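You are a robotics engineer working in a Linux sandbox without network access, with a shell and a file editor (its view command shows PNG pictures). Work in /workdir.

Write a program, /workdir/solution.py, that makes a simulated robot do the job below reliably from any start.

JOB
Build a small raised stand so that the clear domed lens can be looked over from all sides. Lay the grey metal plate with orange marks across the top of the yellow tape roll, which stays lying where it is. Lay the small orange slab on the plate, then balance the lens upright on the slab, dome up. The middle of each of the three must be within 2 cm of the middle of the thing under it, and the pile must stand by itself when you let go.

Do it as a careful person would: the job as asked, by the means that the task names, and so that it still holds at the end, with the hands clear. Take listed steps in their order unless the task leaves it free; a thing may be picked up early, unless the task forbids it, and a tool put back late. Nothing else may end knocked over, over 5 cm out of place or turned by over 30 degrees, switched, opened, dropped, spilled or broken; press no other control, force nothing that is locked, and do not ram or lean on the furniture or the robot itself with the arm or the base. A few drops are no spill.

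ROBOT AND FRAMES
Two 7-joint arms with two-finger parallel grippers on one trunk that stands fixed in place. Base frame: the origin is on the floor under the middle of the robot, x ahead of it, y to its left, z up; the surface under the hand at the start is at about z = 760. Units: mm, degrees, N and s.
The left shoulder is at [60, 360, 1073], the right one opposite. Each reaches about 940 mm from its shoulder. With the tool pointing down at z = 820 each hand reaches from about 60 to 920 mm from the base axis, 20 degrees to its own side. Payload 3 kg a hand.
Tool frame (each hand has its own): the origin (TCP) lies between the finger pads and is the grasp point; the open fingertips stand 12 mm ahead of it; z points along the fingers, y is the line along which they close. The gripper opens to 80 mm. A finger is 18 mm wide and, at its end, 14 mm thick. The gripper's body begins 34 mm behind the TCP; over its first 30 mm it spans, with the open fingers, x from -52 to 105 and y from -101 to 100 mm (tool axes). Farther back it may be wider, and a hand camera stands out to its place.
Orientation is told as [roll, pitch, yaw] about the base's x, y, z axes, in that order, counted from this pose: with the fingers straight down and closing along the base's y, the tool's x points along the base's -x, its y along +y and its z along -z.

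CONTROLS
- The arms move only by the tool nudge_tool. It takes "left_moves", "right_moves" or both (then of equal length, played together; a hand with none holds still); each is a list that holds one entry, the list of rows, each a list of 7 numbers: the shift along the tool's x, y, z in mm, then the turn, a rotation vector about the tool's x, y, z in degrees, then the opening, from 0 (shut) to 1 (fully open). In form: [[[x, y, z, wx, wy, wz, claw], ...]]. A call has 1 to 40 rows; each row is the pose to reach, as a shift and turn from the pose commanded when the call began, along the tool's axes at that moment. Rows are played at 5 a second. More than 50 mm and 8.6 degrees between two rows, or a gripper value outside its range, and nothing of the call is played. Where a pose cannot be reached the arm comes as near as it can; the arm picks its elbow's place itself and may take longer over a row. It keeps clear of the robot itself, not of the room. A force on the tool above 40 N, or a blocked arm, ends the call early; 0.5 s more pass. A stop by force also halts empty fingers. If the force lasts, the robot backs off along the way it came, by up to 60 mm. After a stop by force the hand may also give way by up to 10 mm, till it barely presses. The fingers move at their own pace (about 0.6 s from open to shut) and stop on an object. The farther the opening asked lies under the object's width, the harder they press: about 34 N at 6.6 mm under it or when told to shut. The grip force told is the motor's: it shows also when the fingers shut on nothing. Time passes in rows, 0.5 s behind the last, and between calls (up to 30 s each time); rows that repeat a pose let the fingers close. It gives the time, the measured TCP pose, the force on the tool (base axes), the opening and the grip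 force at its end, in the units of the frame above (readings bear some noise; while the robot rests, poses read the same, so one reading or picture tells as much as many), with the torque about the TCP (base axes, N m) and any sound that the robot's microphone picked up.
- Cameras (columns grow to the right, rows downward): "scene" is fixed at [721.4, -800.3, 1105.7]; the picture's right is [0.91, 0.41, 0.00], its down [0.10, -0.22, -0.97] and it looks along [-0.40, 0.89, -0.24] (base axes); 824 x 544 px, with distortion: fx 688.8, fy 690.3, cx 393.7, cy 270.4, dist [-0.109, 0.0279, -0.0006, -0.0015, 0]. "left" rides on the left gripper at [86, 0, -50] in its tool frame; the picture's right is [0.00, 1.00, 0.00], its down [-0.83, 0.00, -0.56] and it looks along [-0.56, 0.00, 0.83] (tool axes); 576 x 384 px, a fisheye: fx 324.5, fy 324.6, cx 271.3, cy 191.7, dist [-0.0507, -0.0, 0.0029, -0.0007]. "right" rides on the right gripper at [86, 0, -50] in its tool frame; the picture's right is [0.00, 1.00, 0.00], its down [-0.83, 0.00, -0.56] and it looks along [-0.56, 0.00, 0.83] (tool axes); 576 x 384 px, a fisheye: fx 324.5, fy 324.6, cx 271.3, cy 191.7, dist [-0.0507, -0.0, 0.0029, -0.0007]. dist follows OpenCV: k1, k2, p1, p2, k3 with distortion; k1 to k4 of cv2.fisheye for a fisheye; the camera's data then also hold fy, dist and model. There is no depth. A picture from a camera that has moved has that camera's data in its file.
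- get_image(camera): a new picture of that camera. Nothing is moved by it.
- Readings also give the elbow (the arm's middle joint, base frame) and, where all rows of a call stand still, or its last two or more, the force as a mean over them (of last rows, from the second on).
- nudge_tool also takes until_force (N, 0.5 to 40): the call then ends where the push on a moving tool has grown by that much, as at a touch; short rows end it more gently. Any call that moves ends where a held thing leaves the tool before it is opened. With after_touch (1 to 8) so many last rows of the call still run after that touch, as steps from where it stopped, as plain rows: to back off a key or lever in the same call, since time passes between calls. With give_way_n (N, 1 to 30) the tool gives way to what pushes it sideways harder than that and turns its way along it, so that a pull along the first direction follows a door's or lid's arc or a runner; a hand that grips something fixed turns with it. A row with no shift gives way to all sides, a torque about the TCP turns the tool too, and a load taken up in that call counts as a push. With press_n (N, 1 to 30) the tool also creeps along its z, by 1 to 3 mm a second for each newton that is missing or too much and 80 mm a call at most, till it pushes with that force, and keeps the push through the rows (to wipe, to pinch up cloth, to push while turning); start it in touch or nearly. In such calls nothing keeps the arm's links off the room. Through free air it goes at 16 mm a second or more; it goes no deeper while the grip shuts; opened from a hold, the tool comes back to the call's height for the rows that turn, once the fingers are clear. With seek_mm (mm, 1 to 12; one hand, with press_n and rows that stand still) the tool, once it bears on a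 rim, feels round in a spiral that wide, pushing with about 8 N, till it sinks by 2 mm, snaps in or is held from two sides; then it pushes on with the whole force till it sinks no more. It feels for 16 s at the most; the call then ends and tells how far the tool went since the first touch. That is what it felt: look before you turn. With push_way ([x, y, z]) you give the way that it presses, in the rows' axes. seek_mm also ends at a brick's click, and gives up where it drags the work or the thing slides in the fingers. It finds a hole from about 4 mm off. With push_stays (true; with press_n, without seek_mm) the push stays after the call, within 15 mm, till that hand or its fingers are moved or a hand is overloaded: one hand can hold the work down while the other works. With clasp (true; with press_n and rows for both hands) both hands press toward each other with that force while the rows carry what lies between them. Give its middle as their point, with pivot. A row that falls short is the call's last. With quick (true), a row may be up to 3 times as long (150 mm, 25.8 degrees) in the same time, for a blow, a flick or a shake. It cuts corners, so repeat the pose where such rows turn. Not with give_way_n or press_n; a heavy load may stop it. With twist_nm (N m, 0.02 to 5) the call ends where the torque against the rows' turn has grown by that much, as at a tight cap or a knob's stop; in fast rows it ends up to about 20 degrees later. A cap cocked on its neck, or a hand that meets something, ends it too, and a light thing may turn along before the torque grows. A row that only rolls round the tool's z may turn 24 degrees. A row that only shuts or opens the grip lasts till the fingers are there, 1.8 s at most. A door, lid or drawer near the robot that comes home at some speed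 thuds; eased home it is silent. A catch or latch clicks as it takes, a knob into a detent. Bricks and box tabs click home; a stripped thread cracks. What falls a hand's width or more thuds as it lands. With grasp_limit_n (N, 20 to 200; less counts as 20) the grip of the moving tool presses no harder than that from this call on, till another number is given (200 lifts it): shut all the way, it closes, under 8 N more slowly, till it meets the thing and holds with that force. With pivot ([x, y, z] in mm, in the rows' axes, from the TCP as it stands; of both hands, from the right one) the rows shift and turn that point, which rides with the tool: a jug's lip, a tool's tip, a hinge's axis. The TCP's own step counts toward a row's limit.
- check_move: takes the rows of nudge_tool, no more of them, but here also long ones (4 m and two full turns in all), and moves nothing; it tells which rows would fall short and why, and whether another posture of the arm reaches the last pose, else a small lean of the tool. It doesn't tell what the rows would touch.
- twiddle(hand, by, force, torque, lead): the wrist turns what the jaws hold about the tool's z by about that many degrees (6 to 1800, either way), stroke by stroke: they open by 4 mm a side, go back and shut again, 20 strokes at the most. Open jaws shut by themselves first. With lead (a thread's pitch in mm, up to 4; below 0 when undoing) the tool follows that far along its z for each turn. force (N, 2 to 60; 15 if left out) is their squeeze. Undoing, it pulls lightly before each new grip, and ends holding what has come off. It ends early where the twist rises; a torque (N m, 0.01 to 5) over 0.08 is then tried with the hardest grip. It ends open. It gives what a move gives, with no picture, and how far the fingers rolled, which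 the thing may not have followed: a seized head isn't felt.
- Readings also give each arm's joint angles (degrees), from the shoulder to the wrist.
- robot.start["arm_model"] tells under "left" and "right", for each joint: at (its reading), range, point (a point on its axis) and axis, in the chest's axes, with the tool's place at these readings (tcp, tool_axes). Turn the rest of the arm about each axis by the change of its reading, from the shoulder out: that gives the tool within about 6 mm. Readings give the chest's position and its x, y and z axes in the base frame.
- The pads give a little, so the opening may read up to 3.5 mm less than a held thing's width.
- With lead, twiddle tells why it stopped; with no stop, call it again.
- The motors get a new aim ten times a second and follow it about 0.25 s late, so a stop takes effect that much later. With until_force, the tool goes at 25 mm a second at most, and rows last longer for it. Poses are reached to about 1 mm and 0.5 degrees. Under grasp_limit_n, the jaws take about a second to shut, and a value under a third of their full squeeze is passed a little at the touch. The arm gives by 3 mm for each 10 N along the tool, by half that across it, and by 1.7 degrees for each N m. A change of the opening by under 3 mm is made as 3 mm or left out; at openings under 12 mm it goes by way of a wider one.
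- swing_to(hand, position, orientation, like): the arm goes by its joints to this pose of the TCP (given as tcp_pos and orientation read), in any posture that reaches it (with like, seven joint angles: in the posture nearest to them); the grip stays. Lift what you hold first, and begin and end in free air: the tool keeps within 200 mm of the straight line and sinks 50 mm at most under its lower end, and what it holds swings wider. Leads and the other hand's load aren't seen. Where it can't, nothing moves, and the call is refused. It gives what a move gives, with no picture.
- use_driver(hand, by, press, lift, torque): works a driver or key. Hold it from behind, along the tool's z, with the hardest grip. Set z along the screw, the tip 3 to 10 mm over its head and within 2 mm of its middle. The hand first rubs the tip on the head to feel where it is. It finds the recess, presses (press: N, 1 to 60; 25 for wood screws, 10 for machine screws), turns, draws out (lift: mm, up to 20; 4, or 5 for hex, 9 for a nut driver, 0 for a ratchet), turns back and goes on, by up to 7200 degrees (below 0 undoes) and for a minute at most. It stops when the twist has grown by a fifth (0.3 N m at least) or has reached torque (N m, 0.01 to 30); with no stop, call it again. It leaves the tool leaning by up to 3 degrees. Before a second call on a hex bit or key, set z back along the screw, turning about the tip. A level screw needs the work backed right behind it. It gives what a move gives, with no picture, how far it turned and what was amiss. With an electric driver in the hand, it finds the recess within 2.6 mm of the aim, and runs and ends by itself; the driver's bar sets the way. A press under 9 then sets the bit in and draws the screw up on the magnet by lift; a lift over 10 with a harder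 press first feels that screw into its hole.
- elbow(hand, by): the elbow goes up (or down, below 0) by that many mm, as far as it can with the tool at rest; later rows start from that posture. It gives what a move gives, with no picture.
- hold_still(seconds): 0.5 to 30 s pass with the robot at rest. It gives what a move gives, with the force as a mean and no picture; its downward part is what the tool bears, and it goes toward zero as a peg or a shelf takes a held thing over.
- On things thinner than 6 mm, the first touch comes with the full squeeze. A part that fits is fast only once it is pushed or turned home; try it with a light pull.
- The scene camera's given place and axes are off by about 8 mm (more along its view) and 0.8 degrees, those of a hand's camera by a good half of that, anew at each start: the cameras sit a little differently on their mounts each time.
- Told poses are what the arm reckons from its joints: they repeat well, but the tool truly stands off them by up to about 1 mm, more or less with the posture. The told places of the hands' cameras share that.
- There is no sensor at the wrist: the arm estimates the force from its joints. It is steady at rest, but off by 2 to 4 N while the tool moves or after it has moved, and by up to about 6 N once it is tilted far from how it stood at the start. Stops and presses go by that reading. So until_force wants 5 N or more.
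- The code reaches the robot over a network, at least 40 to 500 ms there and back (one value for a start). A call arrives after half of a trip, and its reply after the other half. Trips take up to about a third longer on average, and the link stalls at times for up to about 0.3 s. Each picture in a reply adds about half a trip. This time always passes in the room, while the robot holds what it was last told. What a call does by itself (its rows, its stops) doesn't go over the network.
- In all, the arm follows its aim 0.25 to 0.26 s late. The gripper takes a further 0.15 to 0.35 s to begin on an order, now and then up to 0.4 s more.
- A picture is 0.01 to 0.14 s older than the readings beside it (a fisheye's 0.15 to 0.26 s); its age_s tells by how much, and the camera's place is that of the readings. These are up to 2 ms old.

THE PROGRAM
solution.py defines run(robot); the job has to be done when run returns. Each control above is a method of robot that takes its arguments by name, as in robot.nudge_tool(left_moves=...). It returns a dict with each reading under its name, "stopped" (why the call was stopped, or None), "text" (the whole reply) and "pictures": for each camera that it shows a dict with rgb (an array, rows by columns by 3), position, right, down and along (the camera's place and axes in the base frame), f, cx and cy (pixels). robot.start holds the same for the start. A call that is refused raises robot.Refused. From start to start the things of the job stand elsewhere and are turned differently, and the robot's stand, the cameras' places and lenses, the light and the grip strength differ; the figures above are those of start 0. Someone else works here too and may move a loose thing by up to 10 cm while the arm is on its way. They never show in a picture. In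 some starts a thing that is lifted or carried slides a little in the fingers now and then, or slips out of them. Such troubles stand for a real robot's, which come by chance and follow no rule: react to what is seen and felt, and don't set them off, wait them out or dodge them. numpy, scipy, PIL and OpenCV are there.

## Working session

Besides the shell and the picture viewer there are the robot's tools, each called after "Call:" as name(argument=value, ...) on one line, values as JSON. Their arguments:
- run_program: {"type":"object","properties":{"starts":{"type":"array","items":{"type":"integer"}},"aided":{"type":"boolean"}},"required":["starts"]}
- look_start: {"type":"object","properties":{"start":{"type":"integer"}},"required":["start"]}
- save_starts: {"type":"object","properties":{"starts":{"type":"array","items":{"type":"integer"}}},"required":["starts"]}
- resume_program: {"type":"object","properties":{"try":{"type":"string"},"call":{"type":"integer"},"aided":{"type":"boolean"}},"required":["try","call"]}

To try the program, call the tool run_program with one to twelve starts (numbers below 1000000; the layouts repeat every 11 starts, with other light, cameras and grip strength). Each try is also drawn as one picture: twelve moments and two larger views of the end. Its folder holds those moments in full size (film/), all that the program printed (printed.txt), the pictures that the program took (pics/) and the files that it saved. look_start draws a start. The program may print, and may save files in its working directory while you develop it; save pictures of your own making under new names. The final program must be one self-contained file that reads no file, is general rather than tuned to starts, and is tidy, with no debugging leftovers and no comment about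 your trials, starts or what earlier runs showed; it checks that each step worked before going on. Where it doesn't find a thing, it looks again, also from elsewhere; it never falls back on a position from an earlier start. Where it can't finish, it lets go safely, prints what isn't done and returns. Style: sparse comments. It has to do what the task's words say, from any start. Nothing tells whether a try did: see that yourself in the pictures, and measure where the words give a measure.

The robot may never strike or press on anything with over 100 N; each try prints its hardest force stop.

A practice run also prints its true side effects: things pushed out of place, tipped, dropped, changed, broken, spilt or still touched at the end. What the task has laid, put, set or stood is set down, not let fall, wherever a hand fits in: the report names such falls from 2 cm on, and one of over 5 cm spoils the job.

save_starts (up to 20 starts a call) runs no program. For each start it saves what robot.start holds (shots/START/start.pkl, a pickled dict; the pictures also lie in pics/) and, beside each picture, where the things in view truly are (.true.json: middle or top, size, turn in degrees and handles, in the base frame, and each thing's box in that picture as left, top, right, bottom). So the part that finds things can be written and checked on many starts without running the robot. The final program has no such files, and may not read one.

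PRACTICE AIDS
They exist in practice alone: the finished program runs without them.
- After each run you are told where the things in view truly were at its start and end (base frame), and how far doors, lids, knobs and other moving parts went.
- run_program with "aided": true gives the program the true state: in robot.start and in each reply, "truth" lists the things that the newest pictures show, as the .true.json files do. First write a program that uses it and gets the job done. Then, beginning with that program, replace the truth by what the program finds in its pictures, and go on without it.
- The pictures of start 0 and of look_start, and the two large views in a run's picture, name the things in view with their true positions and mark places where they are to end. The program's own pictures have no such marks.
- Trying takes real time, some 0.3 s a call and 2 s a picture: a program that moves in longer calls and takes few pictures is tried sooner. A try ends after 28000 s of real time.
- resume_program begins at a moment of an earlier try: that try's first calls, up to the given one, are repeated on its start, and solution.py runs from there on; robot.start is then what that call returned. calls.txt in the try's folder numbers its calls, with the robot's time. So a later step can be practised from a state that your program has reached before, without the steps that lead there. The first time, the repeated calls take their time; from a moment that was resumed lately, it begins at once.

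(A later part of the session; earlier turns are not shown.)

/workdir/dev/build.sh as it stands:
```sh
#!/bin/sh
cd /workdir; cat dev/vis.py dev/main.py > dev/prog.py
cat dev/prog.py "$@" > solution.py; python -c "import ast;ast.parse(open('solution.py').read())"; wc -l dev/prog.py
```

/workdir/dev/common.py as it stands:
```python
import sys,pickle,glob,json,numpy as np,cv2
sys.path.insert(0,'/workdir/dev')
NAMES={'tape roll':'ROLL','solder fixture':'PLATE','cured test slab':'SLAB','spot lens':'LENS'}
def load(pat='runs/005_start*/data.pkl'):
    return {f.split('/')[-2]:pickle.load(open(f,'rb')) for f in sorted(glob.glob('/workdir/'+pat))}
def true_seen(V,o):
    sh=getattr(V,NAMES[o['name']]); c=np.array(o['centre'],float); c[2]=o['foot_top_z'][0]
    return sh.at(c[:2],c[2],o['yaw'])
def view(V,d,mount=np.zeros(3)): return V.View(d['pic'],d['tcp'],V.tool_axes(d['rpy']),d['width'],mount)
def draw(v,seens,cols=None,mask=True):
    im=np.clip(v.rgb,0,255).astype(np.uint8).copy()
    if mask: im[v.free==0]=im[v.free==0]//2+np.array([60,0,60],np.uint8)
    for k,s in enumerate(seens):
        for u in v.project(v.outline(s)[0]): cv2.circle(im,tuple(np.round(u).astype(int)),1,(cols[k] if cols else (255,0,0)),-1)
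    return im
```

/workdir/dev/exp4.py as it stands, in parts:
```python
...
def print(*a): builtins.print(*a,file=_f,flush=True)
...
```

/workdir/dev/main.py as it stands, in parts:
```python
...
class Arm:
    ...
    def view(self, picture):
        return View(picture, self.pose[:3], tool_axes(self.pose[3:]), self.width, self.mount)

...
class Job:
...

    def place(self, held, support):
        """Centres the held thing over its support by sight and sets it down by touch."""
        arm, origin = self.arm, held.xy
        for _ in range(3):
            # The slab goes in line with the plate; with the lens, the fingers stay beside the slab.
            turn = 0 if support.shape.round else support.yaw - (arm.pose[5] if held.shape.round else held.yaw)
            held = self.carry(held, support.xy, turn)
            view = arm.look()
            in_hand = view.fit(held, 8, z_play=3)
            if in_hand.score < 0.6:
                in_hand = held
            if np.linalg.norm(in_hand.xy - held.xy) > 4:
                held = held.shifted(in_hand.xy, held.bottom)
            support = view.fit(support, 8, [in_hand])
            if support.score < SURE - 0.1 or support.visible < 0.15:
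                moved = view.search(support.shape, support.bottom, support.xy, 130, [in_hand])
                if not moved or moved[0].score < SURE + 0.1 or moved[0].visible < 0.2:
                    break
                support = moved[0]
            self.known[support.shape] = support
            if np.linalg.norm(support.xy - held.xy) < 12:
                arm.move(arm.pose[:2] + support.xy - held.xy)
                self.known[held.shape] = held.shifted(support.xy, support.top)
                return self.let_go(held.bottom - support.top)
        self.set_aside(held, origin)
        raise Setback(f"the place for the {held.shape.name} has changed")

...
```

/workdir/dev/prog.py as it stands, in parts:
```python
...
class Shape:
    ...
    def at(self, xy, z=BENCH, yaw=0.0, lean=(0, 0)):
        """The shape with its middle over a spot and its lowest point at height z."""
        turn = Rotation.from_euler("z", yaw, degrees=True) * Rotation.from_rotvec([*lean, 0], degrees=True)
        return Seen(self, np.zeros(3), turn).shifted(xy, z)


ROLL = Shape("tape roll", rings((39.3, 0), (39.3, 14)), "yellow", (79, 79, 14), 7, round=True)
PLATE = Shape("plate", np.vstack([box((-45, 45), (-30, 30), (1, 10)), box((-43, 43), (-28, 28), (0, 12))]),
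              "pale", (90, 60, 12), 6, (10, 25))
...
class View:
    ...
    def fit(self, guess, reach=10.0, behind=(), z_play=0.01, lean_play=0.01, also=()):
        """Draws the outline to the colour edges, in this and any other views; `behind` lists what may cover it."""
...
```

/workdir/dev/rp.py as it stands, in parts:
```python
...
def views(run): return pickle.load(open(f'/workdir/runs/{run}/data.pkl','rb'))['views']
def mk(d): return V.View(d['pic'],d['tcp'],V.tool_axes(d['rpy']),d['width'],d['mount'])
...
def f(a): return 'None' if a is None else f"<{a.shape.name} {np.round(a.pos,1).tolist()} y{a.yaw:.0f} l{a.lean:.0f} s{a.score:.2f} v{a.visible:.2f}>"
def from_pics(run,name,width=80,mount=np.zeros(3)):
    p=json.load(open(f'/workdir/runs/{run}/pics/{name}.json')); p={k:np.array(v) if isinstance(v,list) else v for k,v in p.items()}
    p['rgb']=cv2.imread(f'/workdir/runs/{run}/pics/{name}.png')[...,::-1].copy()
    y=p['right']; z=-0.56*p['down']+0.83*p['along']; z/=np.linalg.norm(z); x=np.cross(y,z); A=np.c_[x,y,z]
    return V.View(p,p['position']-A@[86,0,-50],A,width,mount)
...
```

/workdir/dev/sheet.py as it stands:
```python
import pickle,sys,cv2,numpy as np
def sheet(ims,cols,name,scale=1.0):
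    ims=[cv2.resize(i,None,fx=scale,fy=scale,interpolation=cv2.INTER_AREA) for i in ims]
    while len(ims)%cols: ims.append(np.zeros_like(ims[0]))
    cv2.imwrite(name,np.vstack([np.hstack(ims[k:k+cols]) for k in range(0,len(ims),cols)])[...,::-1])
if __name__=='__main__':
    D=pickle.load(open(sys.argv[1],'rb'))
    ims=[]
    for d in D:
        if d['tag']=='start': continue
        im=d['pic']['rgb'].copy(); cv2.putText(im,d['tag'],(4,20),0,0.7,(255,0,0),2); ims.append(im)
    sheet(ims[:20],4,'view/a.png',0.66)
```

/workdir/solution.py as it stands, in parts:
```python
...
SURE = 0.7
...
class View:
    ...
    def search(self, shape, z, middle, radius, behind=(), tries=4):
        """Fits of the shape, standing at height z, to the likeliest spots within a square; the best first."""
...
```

View /workdir/view/a.png

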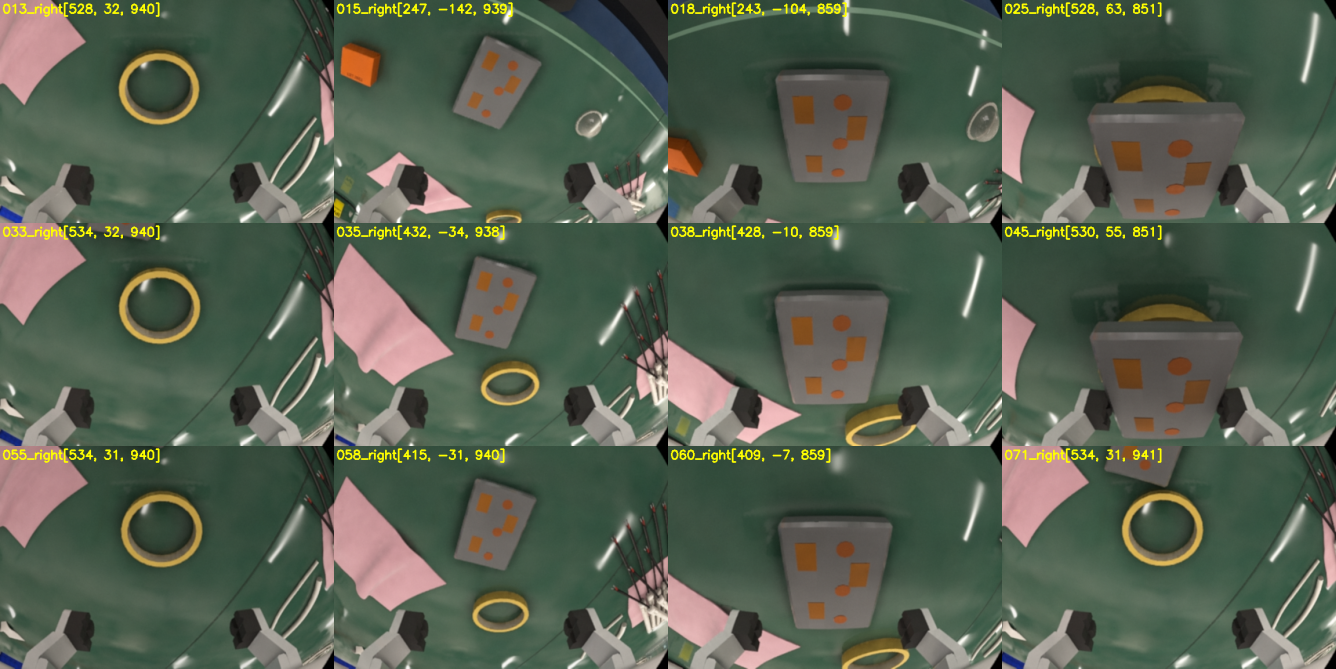

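```bash
cd /workdir/dev && cat > t9.py <<'E'
from rp import *
import re,collections
R=collections.defaultdict(list)
def parse(s):
    n,x,y,z,yaw=re.match(r'([a-z ]+) \[([-\d.]+), ([-\d.]+), ([-\d.]+)\] y(-?\d+)',s).groups()
    return {q.name:q for q in V.PILE}[n].at(np.array([float(x),float(y)]),float(z),float(yaw))
def cases():
  for run in sorted(r.split('/')[-2] for p in ('008_*','011_*','018_*','02[1-6]_*') for r in glob.glob(f'/workdir/runs/{p}/data.pkl')):
    L=open(f'/workdir/runs/{run}/log.txt').read().split('\n'); W=views(run); sup=None
    for i,l in enumerate(L):
        if l.startswith('> place'): sup=parse(l.split('<')[2])
        if l.startswith('< carry') and L[i+1].startswith('    pic') and sup:
            k=int(L[i+1].split()[1]); yield run,k,W[k],parse(l.split('<')[2]),sup
if __name__=='__main__':
  for run,k,d,held,sup in cases():
    v=mk(d); h=v.fit(held,8,z_play=3); h=h if h.score>=.6 else held; s=v.fit(sup,8,[h])
    R[sup.shape.name].append((round(s.score,2),round(s.visible,2),round(np.linalg.norm(s.xy-sup.xy),1),round(h.score,2),run,k))
  for n,r in R.items():
    a=np.array([x[:4] for x in r]); print(n,len(r),'pct 0/10/50/90/100'); print(np.round(np.percentile(a,[0,10,50,90,100],axis=0).T,2))
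    print([tuple(map(str,x)) for x in r if x[0]<0.7 or x[1]<0.17][:8])
  roll=V.ROLL.at(np.array([615.,61]))
  for name in ('025_right','045_right'):
    v=from_pics('025_start104',name,60); g=V.PLATE.at(v.tcp[:2],786,0); h=v.fit(g,8,z_play=3); print(f(h),f(v.fit(roll,8,[h])))
E
python t9.py
```

```text
tape roll 35 pct 0/10/50/90/100
[[0.99 1.   1.   1.   1.  ]
 [0.17 0.18 0.25 0.28 0.35]
 [0.3  0.68 1.6  2.96 3.7 ]
 [0.69 0.92 0.97 0.99 0.99]]
[]
plate 33 pct 0/10/50/90/100
[[0.94 0.96 0.99 0.99 0.99]
 [0.51 0.53 0.54 0.57 0.58]
 [0.1  0.5  0.7  1.4  2.  ]
 [0.83 0.86 0.93 0.99 0.99]]
[]
slab 30 pct 0/10/50/90/100
[[0.3  0.99 0.99 1.   1.  ]
 [0.43 0.47 0.49 0.51 0.56]
 [0.1  0.59 1.1  1.55 5.8 ]
 [0.79 0.89 1.   1.   1.  ]]
[('0.3', '0.44', '5.8', '1.0', '008_start41', '20')]
<plate [610.9, 66.0, 786.9] y1 l0 s0.98 v0.69> <tape roll [610.8, 63.6, 760.0] y-0 l0 s0.91 v0.15>
<plate [612.4, 63.2, 784.8] y4 l0 s0.99 v0.71> <tape roll [610.2, 63.5, 760.0] y-0 l0 s0.92 v0.15>
```

```bash
cd /workdir/dev && python - <<'E'
m=open('main.py').read()
def rep(s,a,b):
    assert s.count(a)==1,(s.count(a),a); return s.replace(a,b)
m=rep(m,'''            support = view.fit(support, 8, [in_hand])
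            if support.score < SURE - 0.1 or support.visible < 0.15:
                moved = view.search(support.shape, support.bottom, support.xy, 130, [in_hand])
                if not moved or moved[0].score < SURE + 0.1 or moved[0].visible < 0.2:
                    break
                support = moved[0]
''','''            support = self.confirm(view, support, in_hand)
            if support is None:
                break
''')
m=rep(m,'''    def place(self, held, support):''','''    def confirm(self, view, support, in_hand):
        """The support as it shows past the held thing, as it was if that hides it, or None if it is gone."""
        seen = view.fit(support, 8, [in_hand])
        if seen.score > SURE - 0.1:
            return seen
        for moved in view.search(support.shape, support.bottom, support.xy, 130, [in_hand]):
            if moved.score > SURE + 0.1 and moved.visible > 0.2:
                return moved
        return support if seen.visible < 0.15 else None

    def place(self, held, support):''')
open('main.py','w').write(m)
E
cd /workdir; dev/build.sh; awk 'length>120{print FNR": "length}' solution.py; md5sum solution.py; cp solution.py dev/solution_027.py; sed -n '/def place(/,/def in_the_way/p' solution.py
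```

```text
980 dev/prog.py
42cf4d5c29417575c88fb8be2b9cf7f0  solution.py
    def place(self, held, support):
        """Centres the held thing over its support by sight and sets it down by touch."""
        arm, origin = self.arm, held.xy
        for _ in range(3):
            # The slab goes in line with the plate; with the lens, the fingers stay beside the slab.
            turn = 0 if support.shape.round else support.yaw - (arm.pose[5] if held.shape.round else held.yaw)
            held = self.carry(held, support.xy, turn)
            view = arm.look()
            in_hand = view.fit(held, 8, z_play=3)
            if in_hand.score < 0.6:
                in_hand = held
            if np.linalg.norm(in_hand.xy - held.xy) > 4:
                held = held.shifted(in_hand.xy, held.bottom)
            support = self.confirm(view, support, in_hand)
            if support is None:
                break
            self.known[support.shape] = support
            if np.linalg.norm(support.xy - held.xy) < 12:
                arm.move(arm.pose[:2] + support.xy - held.xy)
                self.known[held.shape] = held.shifted(support.xy, support.top)
                return self.let_go(held.bottom - support.top)
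        self.set_aside(held, origin)
        raise Setback(f"the place for the {held.shape.name} has changed")

    def in_the_way(self, seen, support):
```

Call:
run_program(starts=[2001,2002,2003,2004,2005,2006,2007,2008,2009,2010,2011])

```text
start 2001: the program ran to its end; ended at 95 s after 67 calls; force stops 0; side effects: none; picture: runs/027_start2001/film.png
truly, at the start (base frame, mm): solder fixture middle [333.0, -127.0, 766.0], turned 180.0 degrees; tape roll middle [569.0, -25.0, 767.0], turned -79.0 degrees; cured test slab middle [564.0, 95.0, 768.0], turned 6.0 degrees; spot lens middle [362.0, 34.0, 770.0], turned 177.0 degrees; wiping cloth middle [644.0, -141.0, 763.0], its own corners [[641.0, -26.0, 761.0], [536.0, -186.0, 761.0], [654.0, -255.0, 761.0], [747.0, -107.0, 761.0]], 95% lying open; neon strip middle [574.0, 349.0, 769.0], turned -111.0 degrees; wiping cloth middle [536.0, 389.0, 761.0], its own corners [[511.0, 520.0, 761.0], [413.0, 349.0, 761.0], [558.0, 263.0, 761.0], [656.0, 434.0, 761.0]], 100% lying open; neon strip middle [552.0, 353.0, 769.0], turned -112.0 degrees; neon offcut middle [711.0, 327.0, 763.0]; neon strip middle [571.0, 397.0, 784.0], turned -94.0 degrees; neon strip middle [537.0, 376.0, 769.0], turned -113.0 degrees; neon strip middle [541.0, 400.0, 784.0], turned -97.0 degrees; neon strip middle [515.0, 381.0, 769.0], turned -115.0 degrees; neon offcut middle [721.0, 406.0, 766.0]; neon strip middle [512.0, 403.0, 784.0], turned -99.0 degrees; neon strip middle [500.0, 404.0, 769.0], turned -116.0 degrees
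truly, at the end (base frame, mm): solder fixture middle [568.0, -25.0, 780.0], turned -180.0 degrees; tape roll middle [570.0, -26.0, 767.0], turned -79.0 degrees; cured test slab middle [569.0, -25.0, 794.0], turned 1.0 degrees; spot lens middle [568.0, -25.0, 812.0], turned -135.0 degrees; neon strip middle [512.0, 403.0, 784.0], turned -99.0 degrees; neon strip middle [477.0, 409.0, 769.0], turned -117.0 degrees; neon strip middle [541.0, 400.0, 784.0], turned -97.0 degrees; neon strip middle [500.0, 404.0, 769.0], turned -116.0 degrees; neon strip middle [515.0, 381.0, 769.0], turned -115.0 degrees; neon strip middle [571.0, 397.0, 784.0], turned -94.0 degrees; neon strip middle [537.0, 376.0, 769.0], turned -113.0 degrees; wiping cloth middle [536.0, 389.0, 761.0], its own corners [[511.0, 520.0, 761.0], [413.0, 349.0, 761.0], [558.0, 263.0, 761.0], [656.0, 434.0, 761.0]], 100% lying open; neon strip middle [552.0, 353.0, 769.0], turned -112.0 degrees; neon strip middle [574.0, 349.0, 769.0], turned -111.0 degrees
The plate lies on the tape roll, 2 mm from its middle.
The slab lies on the plate, 1 mm from its middle.
The lens lies on the slab, 1 mm from its middle.

start 2002: the program ran to its end; ended at 139 s after 90 calls; force stops 0; side effects: none; picture: runs/027_start2002/film.png
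truly, at the start (base frame, mm): solder fixture middle [300.0, -220.0, 766.0], turned 180.0 degrees; tape roll middle [694.0, 58.0, 767.0], turned 102.0 degrees; cured test slab middle [424.0, -130.0, 768.0], turned -102.0 degrees; spot lens middle [466.0, 68.0, 770.0], turned 22.0 degrees; wiping cloth middle [594.0, -141.0, 763.0], its own corners [[591.0, -26.0, 761.0], [486.0, -186.0, 761.0], [604.0, -255.0, 761.0], [697.0, -107.0, 761.0]], 95% lying open; neon offcut middle [661.0, 327.0, 763.0]; wiping cloth middle [486.0, 389.0, 761.0], its own corners [[461.0, 520.0, 761.0], [363.0, 349.0, 761.0], [508.0, 263.0, 761.0], [606.0, 434.0, 761.0]], 100% lying open; neon strip middle [524.0, 349.0, 769.0], turned -111.0 degrees; neon strip middle [502.0, 353.0, 769.0], turned -112.0 degrees; neon strip middle [487.0, 376.0, 769.0], turned -113.0 degrees; neon strip middle [521.0, 397.0, 784.0], turned -94.0 degrees; neon strip middle [465.0, 381.0, 769.0], turned -115.0 degrees; neon offcut middle [671.0, 406.0, 766.0]; neon strip middle [491.0, 400.0, 784.0], turned -97.0 degrees; neon strip middle [462.0, 403.0, 784.0], turned -99.0 degrees; neon strip middle [450.0, 404.0, 769.0], turned -116.0 degrees
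truly, at the end (base frame, mm): solder fixture middle [693.0, 58.0, 780.0], turned 180.0 degrees; tape roll middle [695.0, 57.0, 767.0], turned 102.0 degrees; cured test slab middle [693.0, 57.0, 794.0], turned 0.0 degrees; spot lens middle [693.0, 57.0, 812.0], turned 79.0 degrees; neon strip middle [462.0, 403.0, 784.0], turned -99.0 degrees; neon strip middle [427.0, 409.0, 769.0], turned -117.0 degrees; neon strip middle [491.0, 400.0, 784.0], turned -97.0 degrees; neon strip middle [450.0, 404.0, 769.0], turned -116.0 degrees; neon strip middle [521.0, 397.0, 784.0], turned -94.0 degrees; neon strip middle [465.0, 381.0, 769.0], turned -115.0 degrees; neon strip middle [487.0, 376.0, 769.0], turned -113.0 degrees; wiping cloth middle [486.0, 389.0, 761.0], its own corners [[461.0, 520.0, 761.0], [363.0, 349.0, 761.0], [508.0, 263.0, 761.0], [606.0, 434.0, 761.0]], 100% lying open; neon strip middle [502.0, 353.0, 769.0], turned -112.0 degrees; neon strip middle [524.0, 349.0, 769.0], turned -111.0 degrees
truly, parts that move: plunger can dish slides from 0 (shut) to 14 (open) mm: -0 at the start, -0 to -0 on the way, -0 at the end
Looking again: the plate is no longer under the hand.
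Looking again: carrying the lens ended early: stopped in row 7 (left hand): the held thing left the tool; the commanded pose is now the measured one.
The plate lies on the tape roll, 1 mm from its middle.
The slab lies on the plate, 1 mm from its middle.
The lens lies on the slab, 1 mm from its middle.

start 2003: the program ran to its end; ended at 98 s after 65 calls; force stops 0; side effects: none; picture: runs/027_start2003/film.png
truly, at the start (base frame, mm): solder fixture middle [498.0, -366.0, 766.0], turned -180.0 degrees; tape roll middle [571.0, -161.0, 767.0], turned 127.0 degrees; cured test slab middle [421.0, -34.0, 768.0], turned -12.0 degrees; spot lens middle [625.0, 40.0, 770.0], turned -112.0 degrees; wiping cloth middle [694.0, -191.0, 763.0], its own corners [[691.0, -75.0, 761.0], [586.0, -236.0, 761.0], [704.0, -305.0, 761.0], [797.0, -157.0, 761.0]], 95% lying open; wiping cloth middle [586.0, 339.0, 761.0], its own corners [[560.0, 470.0, 761.0], [462.0, 299.0, 761.0], [608.0, 214.0, 761.0], [706.0, 384.0, 761.0]], 100% lying open; neon offcut middle [761.0, 278.0, 763.0]; neon strip middle [602.0, 303.0, 769.0], turned -112.0 degrees; neon strip middle [624.0, 299.0, 769.0], turned -111.0 degrees; neon strip middle [587.0, 326.0, 769.0], turned -113.0 degrees; neon strip middle [564.0, 331.0, 769.0], turned -115.0 degrees; neon strip middle [591.0, 350.0, 784.0], turned -97.0 degrees; neon strip middle [621.0, 347.0, 784.0], turned -94.0 degrees; neon strip middle [562.0, 354.0, 784.0], turned -99.0 degrees; neon strip middle [550.0, 354.0, 769.0], turned -116.0 degrees; neon strip middle [527.0, 359.0, 769.0], turned -117.0 degrees
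truly, at the end (base frame, mm): solder fixture middle [571.0, -162.0, 780.0], turned 180.0 degrees; tape roll middle [571.0, -161.0, 767.0], turned 127.0 degrees; cured test slab middle [572.0, -162.0, 794.0], turned 0.0 degrees; spot lens middle [573.0, -162.0, 812.0], turned -133.0 degrees; neon strip middle [562.0, 354.0, 784.0], turned -99.0 degrees; neon strip middle [527.0, 359.0, 769.0], turned -117.0 degrees; neon strip middle [591.0, 350.0, 784.0], turned -97.0 degrees; neon strip middle [550.0, 354.0, 769.0], turned -116.0 degrees; neon strip middle [564.0, 331.0, 769.0], turned -115.0 degrees; neon strip middle [621.0, 347.0, 784.0], turned -94.0 degrees; neon strip middle [587.0, 326.0, 769.0], turned -113.0 degrees; wiping cloth middle [586.0, 339.0, 761.0], its own corners [[560.0, 470.0, 761.0], [462.0, 299.0, 761.0], [608.0, 214.0, 761.0], [706.0, 384.0, 761.0]], 100% lying open; neon strip middle [602.0, 303.0, 769.0], turned -112.0 degrees
The plate lies on the tape roll, 2 mm from its middle.
The slab lies on the plate, 1 mm from its middle.
The lens lies on the slab, 1 mm from its middle.

start 2004: the program ran to its end; ended at 113 s after 67 calls; force stops 0; side effects: none; picture: runs/027_start2004/film.png
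truly, at the start (base frame, mm): solder fixture middle [396.0, -308.0, 766.0], turned -180.0 degrees; tape roll middle [666.0, -44.0, 767.0], turned 107.0 degrees; cured test slab middle [393.0, -129.0, 768.0], turned 112.0 degrees; spot lens middle [470.0, -37.0, 770.0], turned 2.0 degrees; wiping cloth middle [644.0, -191.0, 763.0], its own corners [[641.0, -75.0, 761.0], [536.0, -236.0, 761.0], [654.0, -305.0, 761.0], [747.0, -157.0, 761.0]], 95% lying open; neon offcut middle [711.0, 278.0, 763.0]; wiping cloth middle [536.0, 339.0, 761.0], its own corners [[510.0, 470.0, 761.0], [412.0, 299.0, 761.0], [558.0, 214.0, 761.0], [656.0, 384.0, 761.0]], 100% lying open
truly, at the end (base frame, mm): solder fixture middle [666.0, -45.0, 780.0], turned -180.0 degrees; tape roll middle [666.0, -44.0, 767.0], turned 107.0 degrees; cured test slab middle [667.0, -45.0, 794.0], turned 180.0 degrees; spot lens middle [667.0, -45.0, 812.0], turned -19.0 degrees; neon strip middle [512.0, 354.0, 784.0], turned -99.0 degrees; neon strip middle [477.0, 359.0, 769.0], turned -117.0 degrees; neon strip middle [541.0, 350.0, 784.0], turned -97.0 degrees; neon strip middle [500.0, 354.0, 769.0], turned -116.0 degrees; neon strip middle [514.0, 331.0, 769.0], turned -115.0 degrees; neon strip middle [571.0, 347.0, 784.0], turned -94.0 degrees; neon strip middle [537.0, 326.0, 769.0], turned -113.0 degrees; wiping cloth middle [536.0, 339.0, 761.0], its own corners [[510.0, 470.0, 761.0], [412.0, 299.0, 761.0], [558.0, 214.0, 761.0], [656.0, 384.0, 761.0]], 100% lying open; neon strip middle [552.0, 303.0, 769.0], turned -112.0 degrees; neon strip middle [574.0, 299.0, 769.0], turned -111.0 degrees
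truly, parts that move: plunger can dish slides from 0 (shut) to 14 (open) mm: -0 at the start, -0 to -0 on the way, -0 at the end
The plate lies on the tape roll, 1 mm from its middle.
The slab lies on the plate, 1 mm from its middle.
The lens lies on the slab, 1 mm from its middle.

start 2005: the program ran to its end; ended at 167 s after 98 calls; force stops 0; side effects: none; picture: runs/027_start2005/film.png
truly, at the start (base frame, mm): solder fixture middle [327.0, -170.0, 766.0], turned -180.0 degrees; tape roll middle [500.0, -112.0, 767.0], turned 75.0 degrees; cured test slab middle [419.0, 12.0, 768.0], turned 125.0 degrees; spot lens middle [258.0, -45.0, 770.0], turned 16.0 degrees; wiping cloth middle [594.0, -191.0, 763.0], its own corners [[591.0, -75.0, 761.0], [486.0, -236.0, 761.0], [604.0, -305.0, 761.0], [697.0, -157.0, 761.0]], 95% lying open; wiping cloth middle [486.0, 339.0, 761.0], its own corners [[460.0, 470.0, 761.0], [362.0, 299.0, 761.0], [508.0, 214.0, 761.0], [606.0, 384.0, 761.0]], 100% lying open; neon offcut middle [661.0, 278.0, 763.0]; neon strip middle [502.0, 303.0, 769.0], turned -112.0 degrees; neon strip middle [524.0, 299.0, 769.0], turned -111.0 degrees; neon strip middle [487.0, 326.0, 769.0], turned -113.0 degrees; neon strip middle [464.0, 331.0, 769.0], turned -115.0 degrees; neon strip middle [521.0, 347.0, 784.0], turned -94.0 degrees; neon strip middle [491.0, 350.0, 784.0], turned -97.0 degrees; neon strip middle [462.0, 354.0, 784.0], turned -99.0 degrees; neon offcut middle [671.0, 356.0, 766.0]; neon strip middle [450.0, 354.0, 769.0], turned -116.0 degrees
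truly, at the end (base frame, mm): solder fixture middle [499.0, -113.0, 780.0], turned 179.0 degrees; tape roll middle [500.0, -112.0, 767.0], turned 75.0 degrees; cured test slab middle [499.0, -112.0, 794.0], turned 179.0 degrees; spot lens middle [500.0, -112.0, 812.0], turned -24.0 degrees; neon strip middle [462.0, 354.0, 784.0], turned -99.0 degrees; neon strip middle [427.0, 359.0, 769.0], turned -117.0 degrees; neon strip middle [491.0, 350.0, 784.0], turned -97.0 degrees; neon strip middle [450.0, 354.0, 769.0], turned -116.0 degrees; neon strip middle [521.0, 347.0, 784.0], turned -94.0 degrees; neon strip middle [464.0, 331.0, 769.0], turned -115.0 degrees; neon strip middle [487.0, 326.0, 769.0], turned -113.0 degrees; neon strip middle [502.0, 303.0, 769.0], turned -112.0 degrees; wiping cloth middle [486.0, 339.0, 761.0], its own corners [[460.0, 470.0, 761.0], [362.0, 299.0, 761.0], [508.0, 214.0, 761.0], [606.0, 384.0, 761.0]], 100% lying open; neon strip middle [524.0, 299.0, 769.0], turned -111.0 degrees
truly, parts that move: plunger can dish slides from 0 (shut) to 14 (open) mm: -0 at the start, -0 to -0 on the way, -0 at the end
Looking again: the plate is no longer under the hand.
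Looking again: carrying the plate ended early: stopped in row 2 (right hand): the held thing left the tool; the commanded pose is now the measured one.
Looking again: carrying the lens ended early: stopped in row 9 (right hand): the held thing left the tool; the commanded pose is now the measured one.
The plate lies on the tape roll, 2 mm from its middle.
The slab lies on the plate, 0 mm from its middle.
The lens lies on the slab, 1 mm from its middle.

start 2006: the program ran to its end; ended at 108 s after 74 calls; force stops 0; side effects: none; picture: runs/027_start2006/film.png
truly, at the start (base frame, mm): solder fixture middle [452.0, -228.0, 766.0], turned 180.0 degrees; tape roll middle [761.0, 41.0, 767.0], turned 15.0 degrees; cured test slab middle [482.0, -135.0, 768.0], turned -51.0 degrees; spot lens middle [437.0, 71.0, 770.0], turned 155.0 degrees; wiping cloth middle [586.0, 389.0, 761.0], its own corners [[561.0, 520.0, 761.0], [463.0, 349.0, 761.0], [608.0, 263.0, 761.0], [706.0, 434.0, 761.0]], 100% lying open; wiping cloth middle [694.0, -141.0, 763.0], its own corners [[691.0, -26.0, 761.0], [586.0, -186.0, 761.0], [704.0, -255.0, 761.0], [797.0, -107.0, 761.0]], 95% lying open; neon strip middle [602.0, 353.0, 769.0], turned -112.0 degrees; neon strip middle [624.0, 349.0, 769.0], turned -111.0 degrees; neon strip middle [565.0, 381.0, 769.0], turned -115.0 degrees; neon strip middle [562.0, 403.0, 784.0], turned -99.0 degrees; neon strip middle [587.0, 376.0, 769.0], turned -113.0 degrees; neon offcut middle [761.0, 327.0, 763.0]; neon strip middle [591.0, 400.0, 784.0], turned -97.0 degrees; neon strip middle [621.0, 397.0, 784.0], turned -94.0 degrees; neon strip middle [550.0, 404.0, 769.0], turned -116.0 degrees; neon strip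 middle [527.0, 409.0, 769.0], turned -117.0 degrees
truly, at the end (base frame, mm): solder fixture middle [760.0, 42.0, 780.0], turned -180.0 degrees; tape roll middle [761.0, 40.0, 767.0], turned 15.0 degrees; cured test slab middle [758.0, 41.0, 794.0], turned 0.0 degrees; spot lens middle [757.0, 41.0, 812.0], turned -166.0 degrees; neon strip middle [562.0, 403.0, 784.0], turned -99.0 degrees; neon strip middle [527.0, 409.0, 769.0], turned -117.0 degrees; neon strip middle [591.0, 400.0, 784.0], turned -97.0 degrees; neon strip middle [550.0, 404.0, 769.0], turned -116.0 degrees; neon strip middle [565.0, 381.0, 769.0], turned -115.0 degrees; neon strip middle [621.0, 397.0, 784.0], turned -94.0 degrees; wiping cloth middle [586.0, 389.0, 761.0], its own corners [[561.0, 520.0, 761.0], [463.0, 349.0, 761.0], [608.0, 263.0, 761.0], [706.0, 434.0, 761.0]], 100% lying open; neon strip middle [587.0, 376.0, 769.0], turned -113.0 degrees; neon strip middle [602.0, 353.0, 769.0], turned -112.0 degrees; neon strip middle [624.0, 349.0, 769.0], turned -111.0 degrees
Looking again: the plate is no longer under the hand.
The plate lies on the tape roll, 2 mm from its middle.
The slab lies on the plate, 2 mm from its middle.
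The lens lies on the slab, 0 mm from its middle.

start 2007: the program ran to its end; ended at 95 s after 65 calls; force stops 0; side effects: none; picture: runs/027_start2007/film.png
truly, at the start (base frame, mm): solder fixture middle [328.0, -103.0, 766.0], turned 180.0 degrees; tape roll middle [615.0, 61.0, 767.0], turned 127.0 degrees; cured test slab middle [360.0, -258.0, 768.0], turned 90.0 degrees; spot lens middle [322.0, 36.0, 770.0], turned -61.0 degrees; wiping cloth middle [594.0, -141.0, 763.0], its own corners [[591.0, -26.0, 761.0], [486.0, -186.0, 761.0], [604.0, -255.0, 761.0], [697.0, -107.0, 761.0]], 95% lying open; neon offcut middle [661.0, 327.0, 763.0]; neon offcut middle [671.0, 406.0, 766.0]; wiping cloth middle [486.0, 389.0, 761.0], its own corners [[461.0, 520.0, 761.0], [363.0, 349.0, 761.0], [508.0, 263.0, 761.0], [606.0, 434.0, 761.0]], 100% lying open; neon strip middle [524.0, 349.0, 769.0], turned -111.0 degrees; neon strip middle [502.0, 353.0, 769.0], turned -112.0 degrees; neon strip middle [487.0, 376.0, 769.0], turned -113.0 degrees; neon strip middle [521.0, 397.0, 784.0], turned -94.0 degrees; neon strip middle [465.0, 381.0, 769.0], turned -115.0 degrees
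truly, at the end (base frame, mm): solder fixture middle [615.0, 61.0, 780.0], turned -179.0 degrees; tape roll middle [616.0, 62.0, 767.0], turned 127.0 degrees; cured test slab middle [615.0, 61.0, 794.0], turned 0.0 degrees; spot lens middle [613.0, 60.0, 812.0], turned -100.0 degrees; neon strip middle [462.0, 403.0, 784.0], turned -99.0 degrees; neon strip middle [427.0, 409.0, 769.0], turned -117.0 degrees; neon strip middle [491.0, 400.0, 784.0], turned -97.0 degrees; neon strip middle [450.0, 404.0, 769.0], turned -116.0 degrees; neon strip middle [521.0, 397.0, 784.0], turned -94.0 degrees; neon strip middle [465.0, 381.0, 769.0], turned -115.0 degrees; neon strip middle [487.0, 376.0, 769.0], turned -113.0 degrees; wiping cloth middle [486.0, 389.0, 761.0], its own corners [[461.0, 520.0, 761.0], [363.0, 349.0, 761.0], [508.0, 263.0, 761.0], [606.0, 434.0, 761.0]], 100% lying open; neon strip middle [502.0, 353.0, 769.0], turned -112.0 degrees; neon strip middle [524.0, 349.0, 769.0], turned -111.0 degrees
truly, parts that move: plunger can dish slides from 0 (shut) to 14 (open) mm: -0 at the start, -0 to -0 on the way, -0 at the end
The plate lies on the tape roll, 2 mm from its middle.
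The slab lies on the plate, 0 mm from its middle.
The lens lies on the slab, 2 mm from its middle.

start 2008: the program ran to its end; ended at 87 s after 65 calls; force stops 0; side effects: none; picture: runs/027_start2008/film.png
truly, at the start (base frame, mm): solder fixture middle [299.0, -114.0, 766.0], turned -180.0 degrees; tape roll middle [412.0, -196.0, 767.0], turned 57.0 degrees; cured test slab middle [390.0, -106.0, 768.0], turned -180.0 degrees; spot lens middle [288.0, 64.0, 770.0], turned 80.0 degrees; wiping cloth middle [594.0, -191.0, 763.0], its own corners [[591.0, -75.0, 761.0], [486.0, -236.0, 761.0], [604.0, -305.0, 761.0], [697.0, -157.0, 761.0]], 95% lying open; neon offcut middle [661.0, 278.0, 763.0]; wiping cloth middle [486.0, 339.0, 761.0], its own corners [[460.0, 470.0, 761.0], [362.0, 299.0, 761.0], [508.0, 214.0, 761.0], [606.0, 384.0, 761.0]], 100% lying open; neon strip middle [524.0, 299.0, 769.0], turned -111.0 degrees; neon strip middle [502.0, 303.0, 769.0], turned -112.0 degrees; neon strip middle [487.0, 326.0, 769.0], turned -113.0 degrees; neon strip middle [464.0, 331.0, 769.0], turned -115.0 degrees; neon strip middle [521.0, 347.0, 784.0], turned -94.0 degrees; neon strip middle [491.0, 350.0, 784.0], turned -97.0 degrees; neon strip middle [462.0, 354.0, 784.0], turned -99.0 degrees; neon offcut middle [671.0, 356.0, 766.0]; neon strip middle [450.0, 354.0, 769.0], turned -116.0 degrees
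truly, at the end (base frame, mm): solder fixture middle [412.0, -196.0, 780.0], turned 180.0 degrees; tape roll middle [412.0, -196.0, 767.0], turned 57.0 degrees; cured test slab middle [414.0, -196.0, 794.0], turned -180.0 degrees; spot lens middle [415.0, -196.0, 812.0], turned 41.0 degrees; neon strip middle [462.0, 354.0, 784.0], turned -99.0 degrees; neon strip middle [427.0, 359.0, 769.0], turned -117.0 degrees; neon strip middle [491.0, 350.0, 784.0], turned -97.0 degrees; neon strip middle [450.0, 354.0, 769.0], turned -116.0 degrees; neon strip middle [521.0, 347.0, 784.0], turned -94.0 degrees; neon strip middle [464.0, 331.0, 769.0], turned -115.0 degrees; neon strip middle [487.0, 326.0, 769.0], turned -113.0 degrees; neon strip middle [502.0, 303.0, 769.0], turned -112.0 degrees; wiping cloth middle [486.0, 339.0, 761.0], its own corners [[460.0, 470.0, 761.0], [362.0, 299.0, 761.0], [508.0, 214.0, 761.0], [606.0, 384.0, 761.0]], 100% lying open; neon strip middle [524.0, 299.0, 769.0], turned -111.0 degrees
truly, parts that move: plunger can dish slides from 0 (shut) to 14 (open) mm: -0 at the start, -0 to -0 on the way, -0 at the end
The plate lies on the tape roll, 1 mm from its middle.
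The slab lies on the plate, 1 mm from its middle.
The lens lies on the slab, 2 mm from its middle.

start 2009: the program ran to its end; ended at 114 s after 73 calls; force stops 0; side effects: none; picture: runs/027_start2009/film.png
truly, at the start (base frame, mm): solder fixture middle [314.0, -82.0, 766.0], turned 180.0 degrees; tape roll middle [562.0, -223.0, 768.0], turned -110.0 degrees; cured test slab middle [369.0, 16.0, 768.0], turned -156.0 degrees; spot lens middle [300.0, 303.0, 770.0], turned 76.0 degrees; wiping cloth middle [536.0, 389.0, 761.0], its own corners [[511.0, 520.0, 761.0], [413.0, 349.0, 761.0], [558.0, 263.0, 761.0], [656.0, 434.0, 761.0]], 100% lying open; neon offcut middle [711.0, 327.0, 763.0]; wiping cloth middle [644.0, -141.0, 763.0], its own corners [[641.0, -26.0, 761.0], [537.0, -187.0, 761.0], [653.0, -256.0, 761.0], [747.0, -107.0, 761.0]], 95% lying open; neon strip middle [574.0, 349.0, 769.0], turned -111.0 degrees; neon strip middle [552.0, 353.0, 769.0], turned -112.0 degrees; neon strip middle [571.0, 397.0, 784.0], turned -94.0 degrees; neon strip middle [537.0, 376.0, 769.0], turned -113.0 degrees; neon strip middle [541.0, 400.0, 784.0], turned -97.0 degrees; neon strip middle [515.0, 381.0, 769.0], turned -115.0 degrees; neon strip middle [512.0, 403.0, 784.0], turned -99.0 degrees; neon offcut middle [721.0, 406.0, 766.0]; neon strip middle [500.0, 404.0, 769.0], turned -116.0 degrees
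truly, at the end (base frame, mm): solder fixture middle [560.0, -223.0, 781.0], turned 178.0 degrees; tape roll middle [563.0, -221.0, 768.0], turned -111.0 degrees; cured test slab middle [559.0, -227.0, 795.0], turned 178.0 degrees; spot lens middle [559.0, -229.0, 813.0], turned 43.0 degrees; neon strip middle [512.0, 403.0, 784.0], turned -99.0 degrees; neon strip middle [477.0, 409.0, 769.0], turned -117.0 degrees; neon strip middle [541.0, 400.0, 784.0], turned -97.0 degrees; neon strip middle [500.0, 404.0, 769.0], turned -116.0 degrees; neon strip middle [515.0, 381.0, 769.0], turned -115.0 degrees; neon strip middle [571.0, 397.0, 784.0], turned -94.0 degrees; neon strip middle [537.0, 376.0, 769.0], turned -113.0 degrees; wiping cloth middle [536.0, 389.0, 761.0], its own corners [[511.0, 520.0, 761.0], [413.0, 349.0, 761.0], [558.0, 263.0, 761.0], [656.0, 434.0, 761.0]], 100% lying open; neon strip middle [552.0, 353.0, 769.0], turned -112.0 degrees; neon strip middle [574.0, 349.0, 769.0], turned -111.0 degrees
Looking again: the lens is no longer under the hand.
The plate lies on the tape roll, 4 mm from its middle.
The slab lies on the plate, 4 mm from its middle.
The lens lies on the slab, 2 mm from its middle.

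start 2010: the program ran to its end; ended at 104 s after 72 calls; force stops 0; side effects: none; picture: runs/027_start2010/film.png
truly, at the start (base frame, mm): solder fixture middle [307.0, 86.0, 766.0], turned 180.0 degrees; tape roll middle [445.0, 13.0, 767.0], turned -76.0 degrees; cured test slab middle [424.0, 128.0, 768.0], turned 40.0 degrees; spot lens middle [305.0, -6.0, 770.0], turned 177.0 degrees; wiping cloth middle [486.0, 439.0, 761.0], its own corners [[461.0, 570.0, 761.0], [363.0, 399.0, 761.0], [508.0, 313.0, 761.0], [606.0, 484.0, 761.0]], 100% lying open; neon offcut middle [661.0, 377.0, 763.0]; neon strip middle [524.0, 399.0, 769.0], turned -111.0 degrees; neon strip middle [502.0, 403.0, 769.0], turned -112.0 degrees; neon strip middle [521.0, 447.0, 784.0], turned -94.0 degrees; neon strip middle [487.0, 426.0, 769.0], turned -113.0 degrees; wiping cloth middle [594.0, -91.0, 763.0], its own corners [[591.0, 24.0, 761.0], [486.0, -136.0, 761.0], [604.0, -205.0, 761.0], [697.0, -57.0, 761.0]], 95% lying open; neon strip middle [491.0, 450.0, 784.0], turned -97.0 degrees; neon strip middle [465.0, 431.0, 769.0], turned -115.0 degrees; neon strip middle [462.0, 453.0, 784.0], turned -99.0 degrees; neon offcut middle [671.0, 456.0, 766.0]; neon strip middle [450.0, 454.0, 769.0], turned -116.0 degrees
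truly, at the end (base frame, mm): solder fixture middle [443.0, 12.0, 780.0], turned 180.0 degrees; tape roll middle [445.0, 13.0, 767.0], turned -76.0 degrees; cured test slab middle [439.0, 13.0, 794.0], turned -1.0 degrees; spot lens middle [440.0, 13.0, 812.0], turned -135.0 degrees; neon strip middle [462.0, 453.0, 784.0], turned -99.0 degrees; neon strip middle [491.0, 450.0, 784.0], turned -97.0 degrees; neon strip middle [427.0, 459.0, 769.0], turned -117.0 degrees; neon strip middle [450.0, 454.0, 769.0], turned -116.0 degrees; neon strip middle [465.0, 431.0, 769.0], turned -115.0 degrees; neon strip middle [521.0, 447.0, 784.0], turned -94.0 degrees; wiping cloth middle [486.0, 439.0, 761.0], its own corners [[461.0, 570.0, 761.0], [363.0, 399.0, 761.0], [508.0, 313.0, 761.0], [606.0, 484.0, 761.0]], 100% lying open; neon strip middle [487.0, 426.0, 769.0], turned -113.0 degrees; neon strip middle [502.0, 403.0, 769.0], turned -112.0 degrees; neon strip middle [524.0, 399.0, 769.0], turned -111.0 degrees; neon offcut middle [671.0, 456.0, 766.0]
Looking again: the lens is no longer under the hand.
The plate lies on the tape roll, 3 mm from its middle.
The slab lies on the plate, 4 mm from its middle.
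The lens lies on the slab, 0 mm from its middle.

start 2011: the program ran to its end; ended at 106 s after 67 calls; force stops 0; side effects: none; picture: runs/027_start2011/film.png
truly, at the start (base frame, mm): solder fixture middle [510.0, -425.0, 766.0], turned -180.0 degrees; tape roll middle [565.0, -284.0, 768.0], turned -103.0 degrees; cured test slab middle [311.0, -179.0, 768.0], turned -131.0 degrees; spot lens middle [473.0, -31.0, 770.0], turned 141.0 degrees; wiping cloth middle [644.0, -191.0, 763.0], its own corners [[641.0, -75.0, 761.0], [536.0, -236.0, 761.0], [654.0, -305.0, 761.0], [747.0, -157.0, 761.0]], 95% lying open
truly, at the end (base frame, mm): solder fixture middle [564.0, -286.0, 781.0], turned 179.0 degrees; tape roll middle [567.0, -284.0, 768.0], turned -103.0 degrees; cured test slab middle [564.0, -289.0, 795.0], turned 178.0 degrees; spot lens middle [563.0, -290.0, 813.0], turned 115.0 degrees; neon strip middle [512.0, 354.0, 784.0], turned -99.0 degrees; neon strip middle [477.0, 359.0, 769.0], turned -117.0 degrees; neon strip middle [541.0, 350.0, 784.0], turned -97.0 degrees; neon strip middle [500.0, 354.0, 769.0], turned -116.0 degrees; neon strip middle [514.0, 331.0, 769.0], turned -115.0 degrees; neon strip middle [571.0, 347.0, 784.0], turned -94.0 degrees; neon strip middle [537.0, 326.0, 769.0], turned -113.0 degrees; wiping cloth middle [536.0, 339.0, 761.0], its own corners [[510.0, 470.0, 761.0], [412.0, 299.0, 761.0], [558.0, 214.0, 761.0], [656.0, 384.0, 761.0]], 100% lying open; neon strip middle [552.0, 303.0, 769.0], turned -112.0 degrees; neon strip middle [574.0, 299.0, 769.0], turned -111.0 degrees
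truly, parts that move: plunger can dish slides from 0 (shut) to 14 (open) mm: -0 at the start, -0 to -0 on the way, -0 at the end
The plate lies on the tape roll, 3 mm from its middle.
The slab lies on the plate, 3 mm from its middle.
The lens lies on the slab, 2 mm from its middle.
```

```bash
cd /workdir && md5sum solution.py dev/solution_027.py && wc -l solution.py && python -m py_compile solution.py && echo OK && ls runs | tail -15 && ls runs/027_start2005 && tail -30 runs/027_start2005/printed.txt
```

```text
42cf4d5c29417575c88fb8be2b9cf7f0  solution.py
42cf4d5c29417575c88fb8be2b9cf7f0  dev/solution_027.py
980 solution.py
OK
025_start110
026_start104
026_start106
026_start110
027_start2001
027_start2002
027_start2003
027_start2004
027_start2005
027_start2006
027_start2007
027_start2008
027_start2009
027_start2010
027_start2011
calls.txt
film
film.png
pics
printed.txt
solution.py
Looking again: the plate is no longer under the hand.
Looking again: carrying the plate ended early: stopped in row 2 (right hand): the held thing left the tool; the commanded pose is now the measured one.
Looking again: carrying the lens ended early: stopped in row 9 (right hand): the held thing left the tool; the commanded pose is now the measured one.
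The plate lies on the tape roll, 2 mm from its middle.
The slab lies on the plate, 0 mm from its middle.
The lens lies on the slab, 1 mm from its middle.
```

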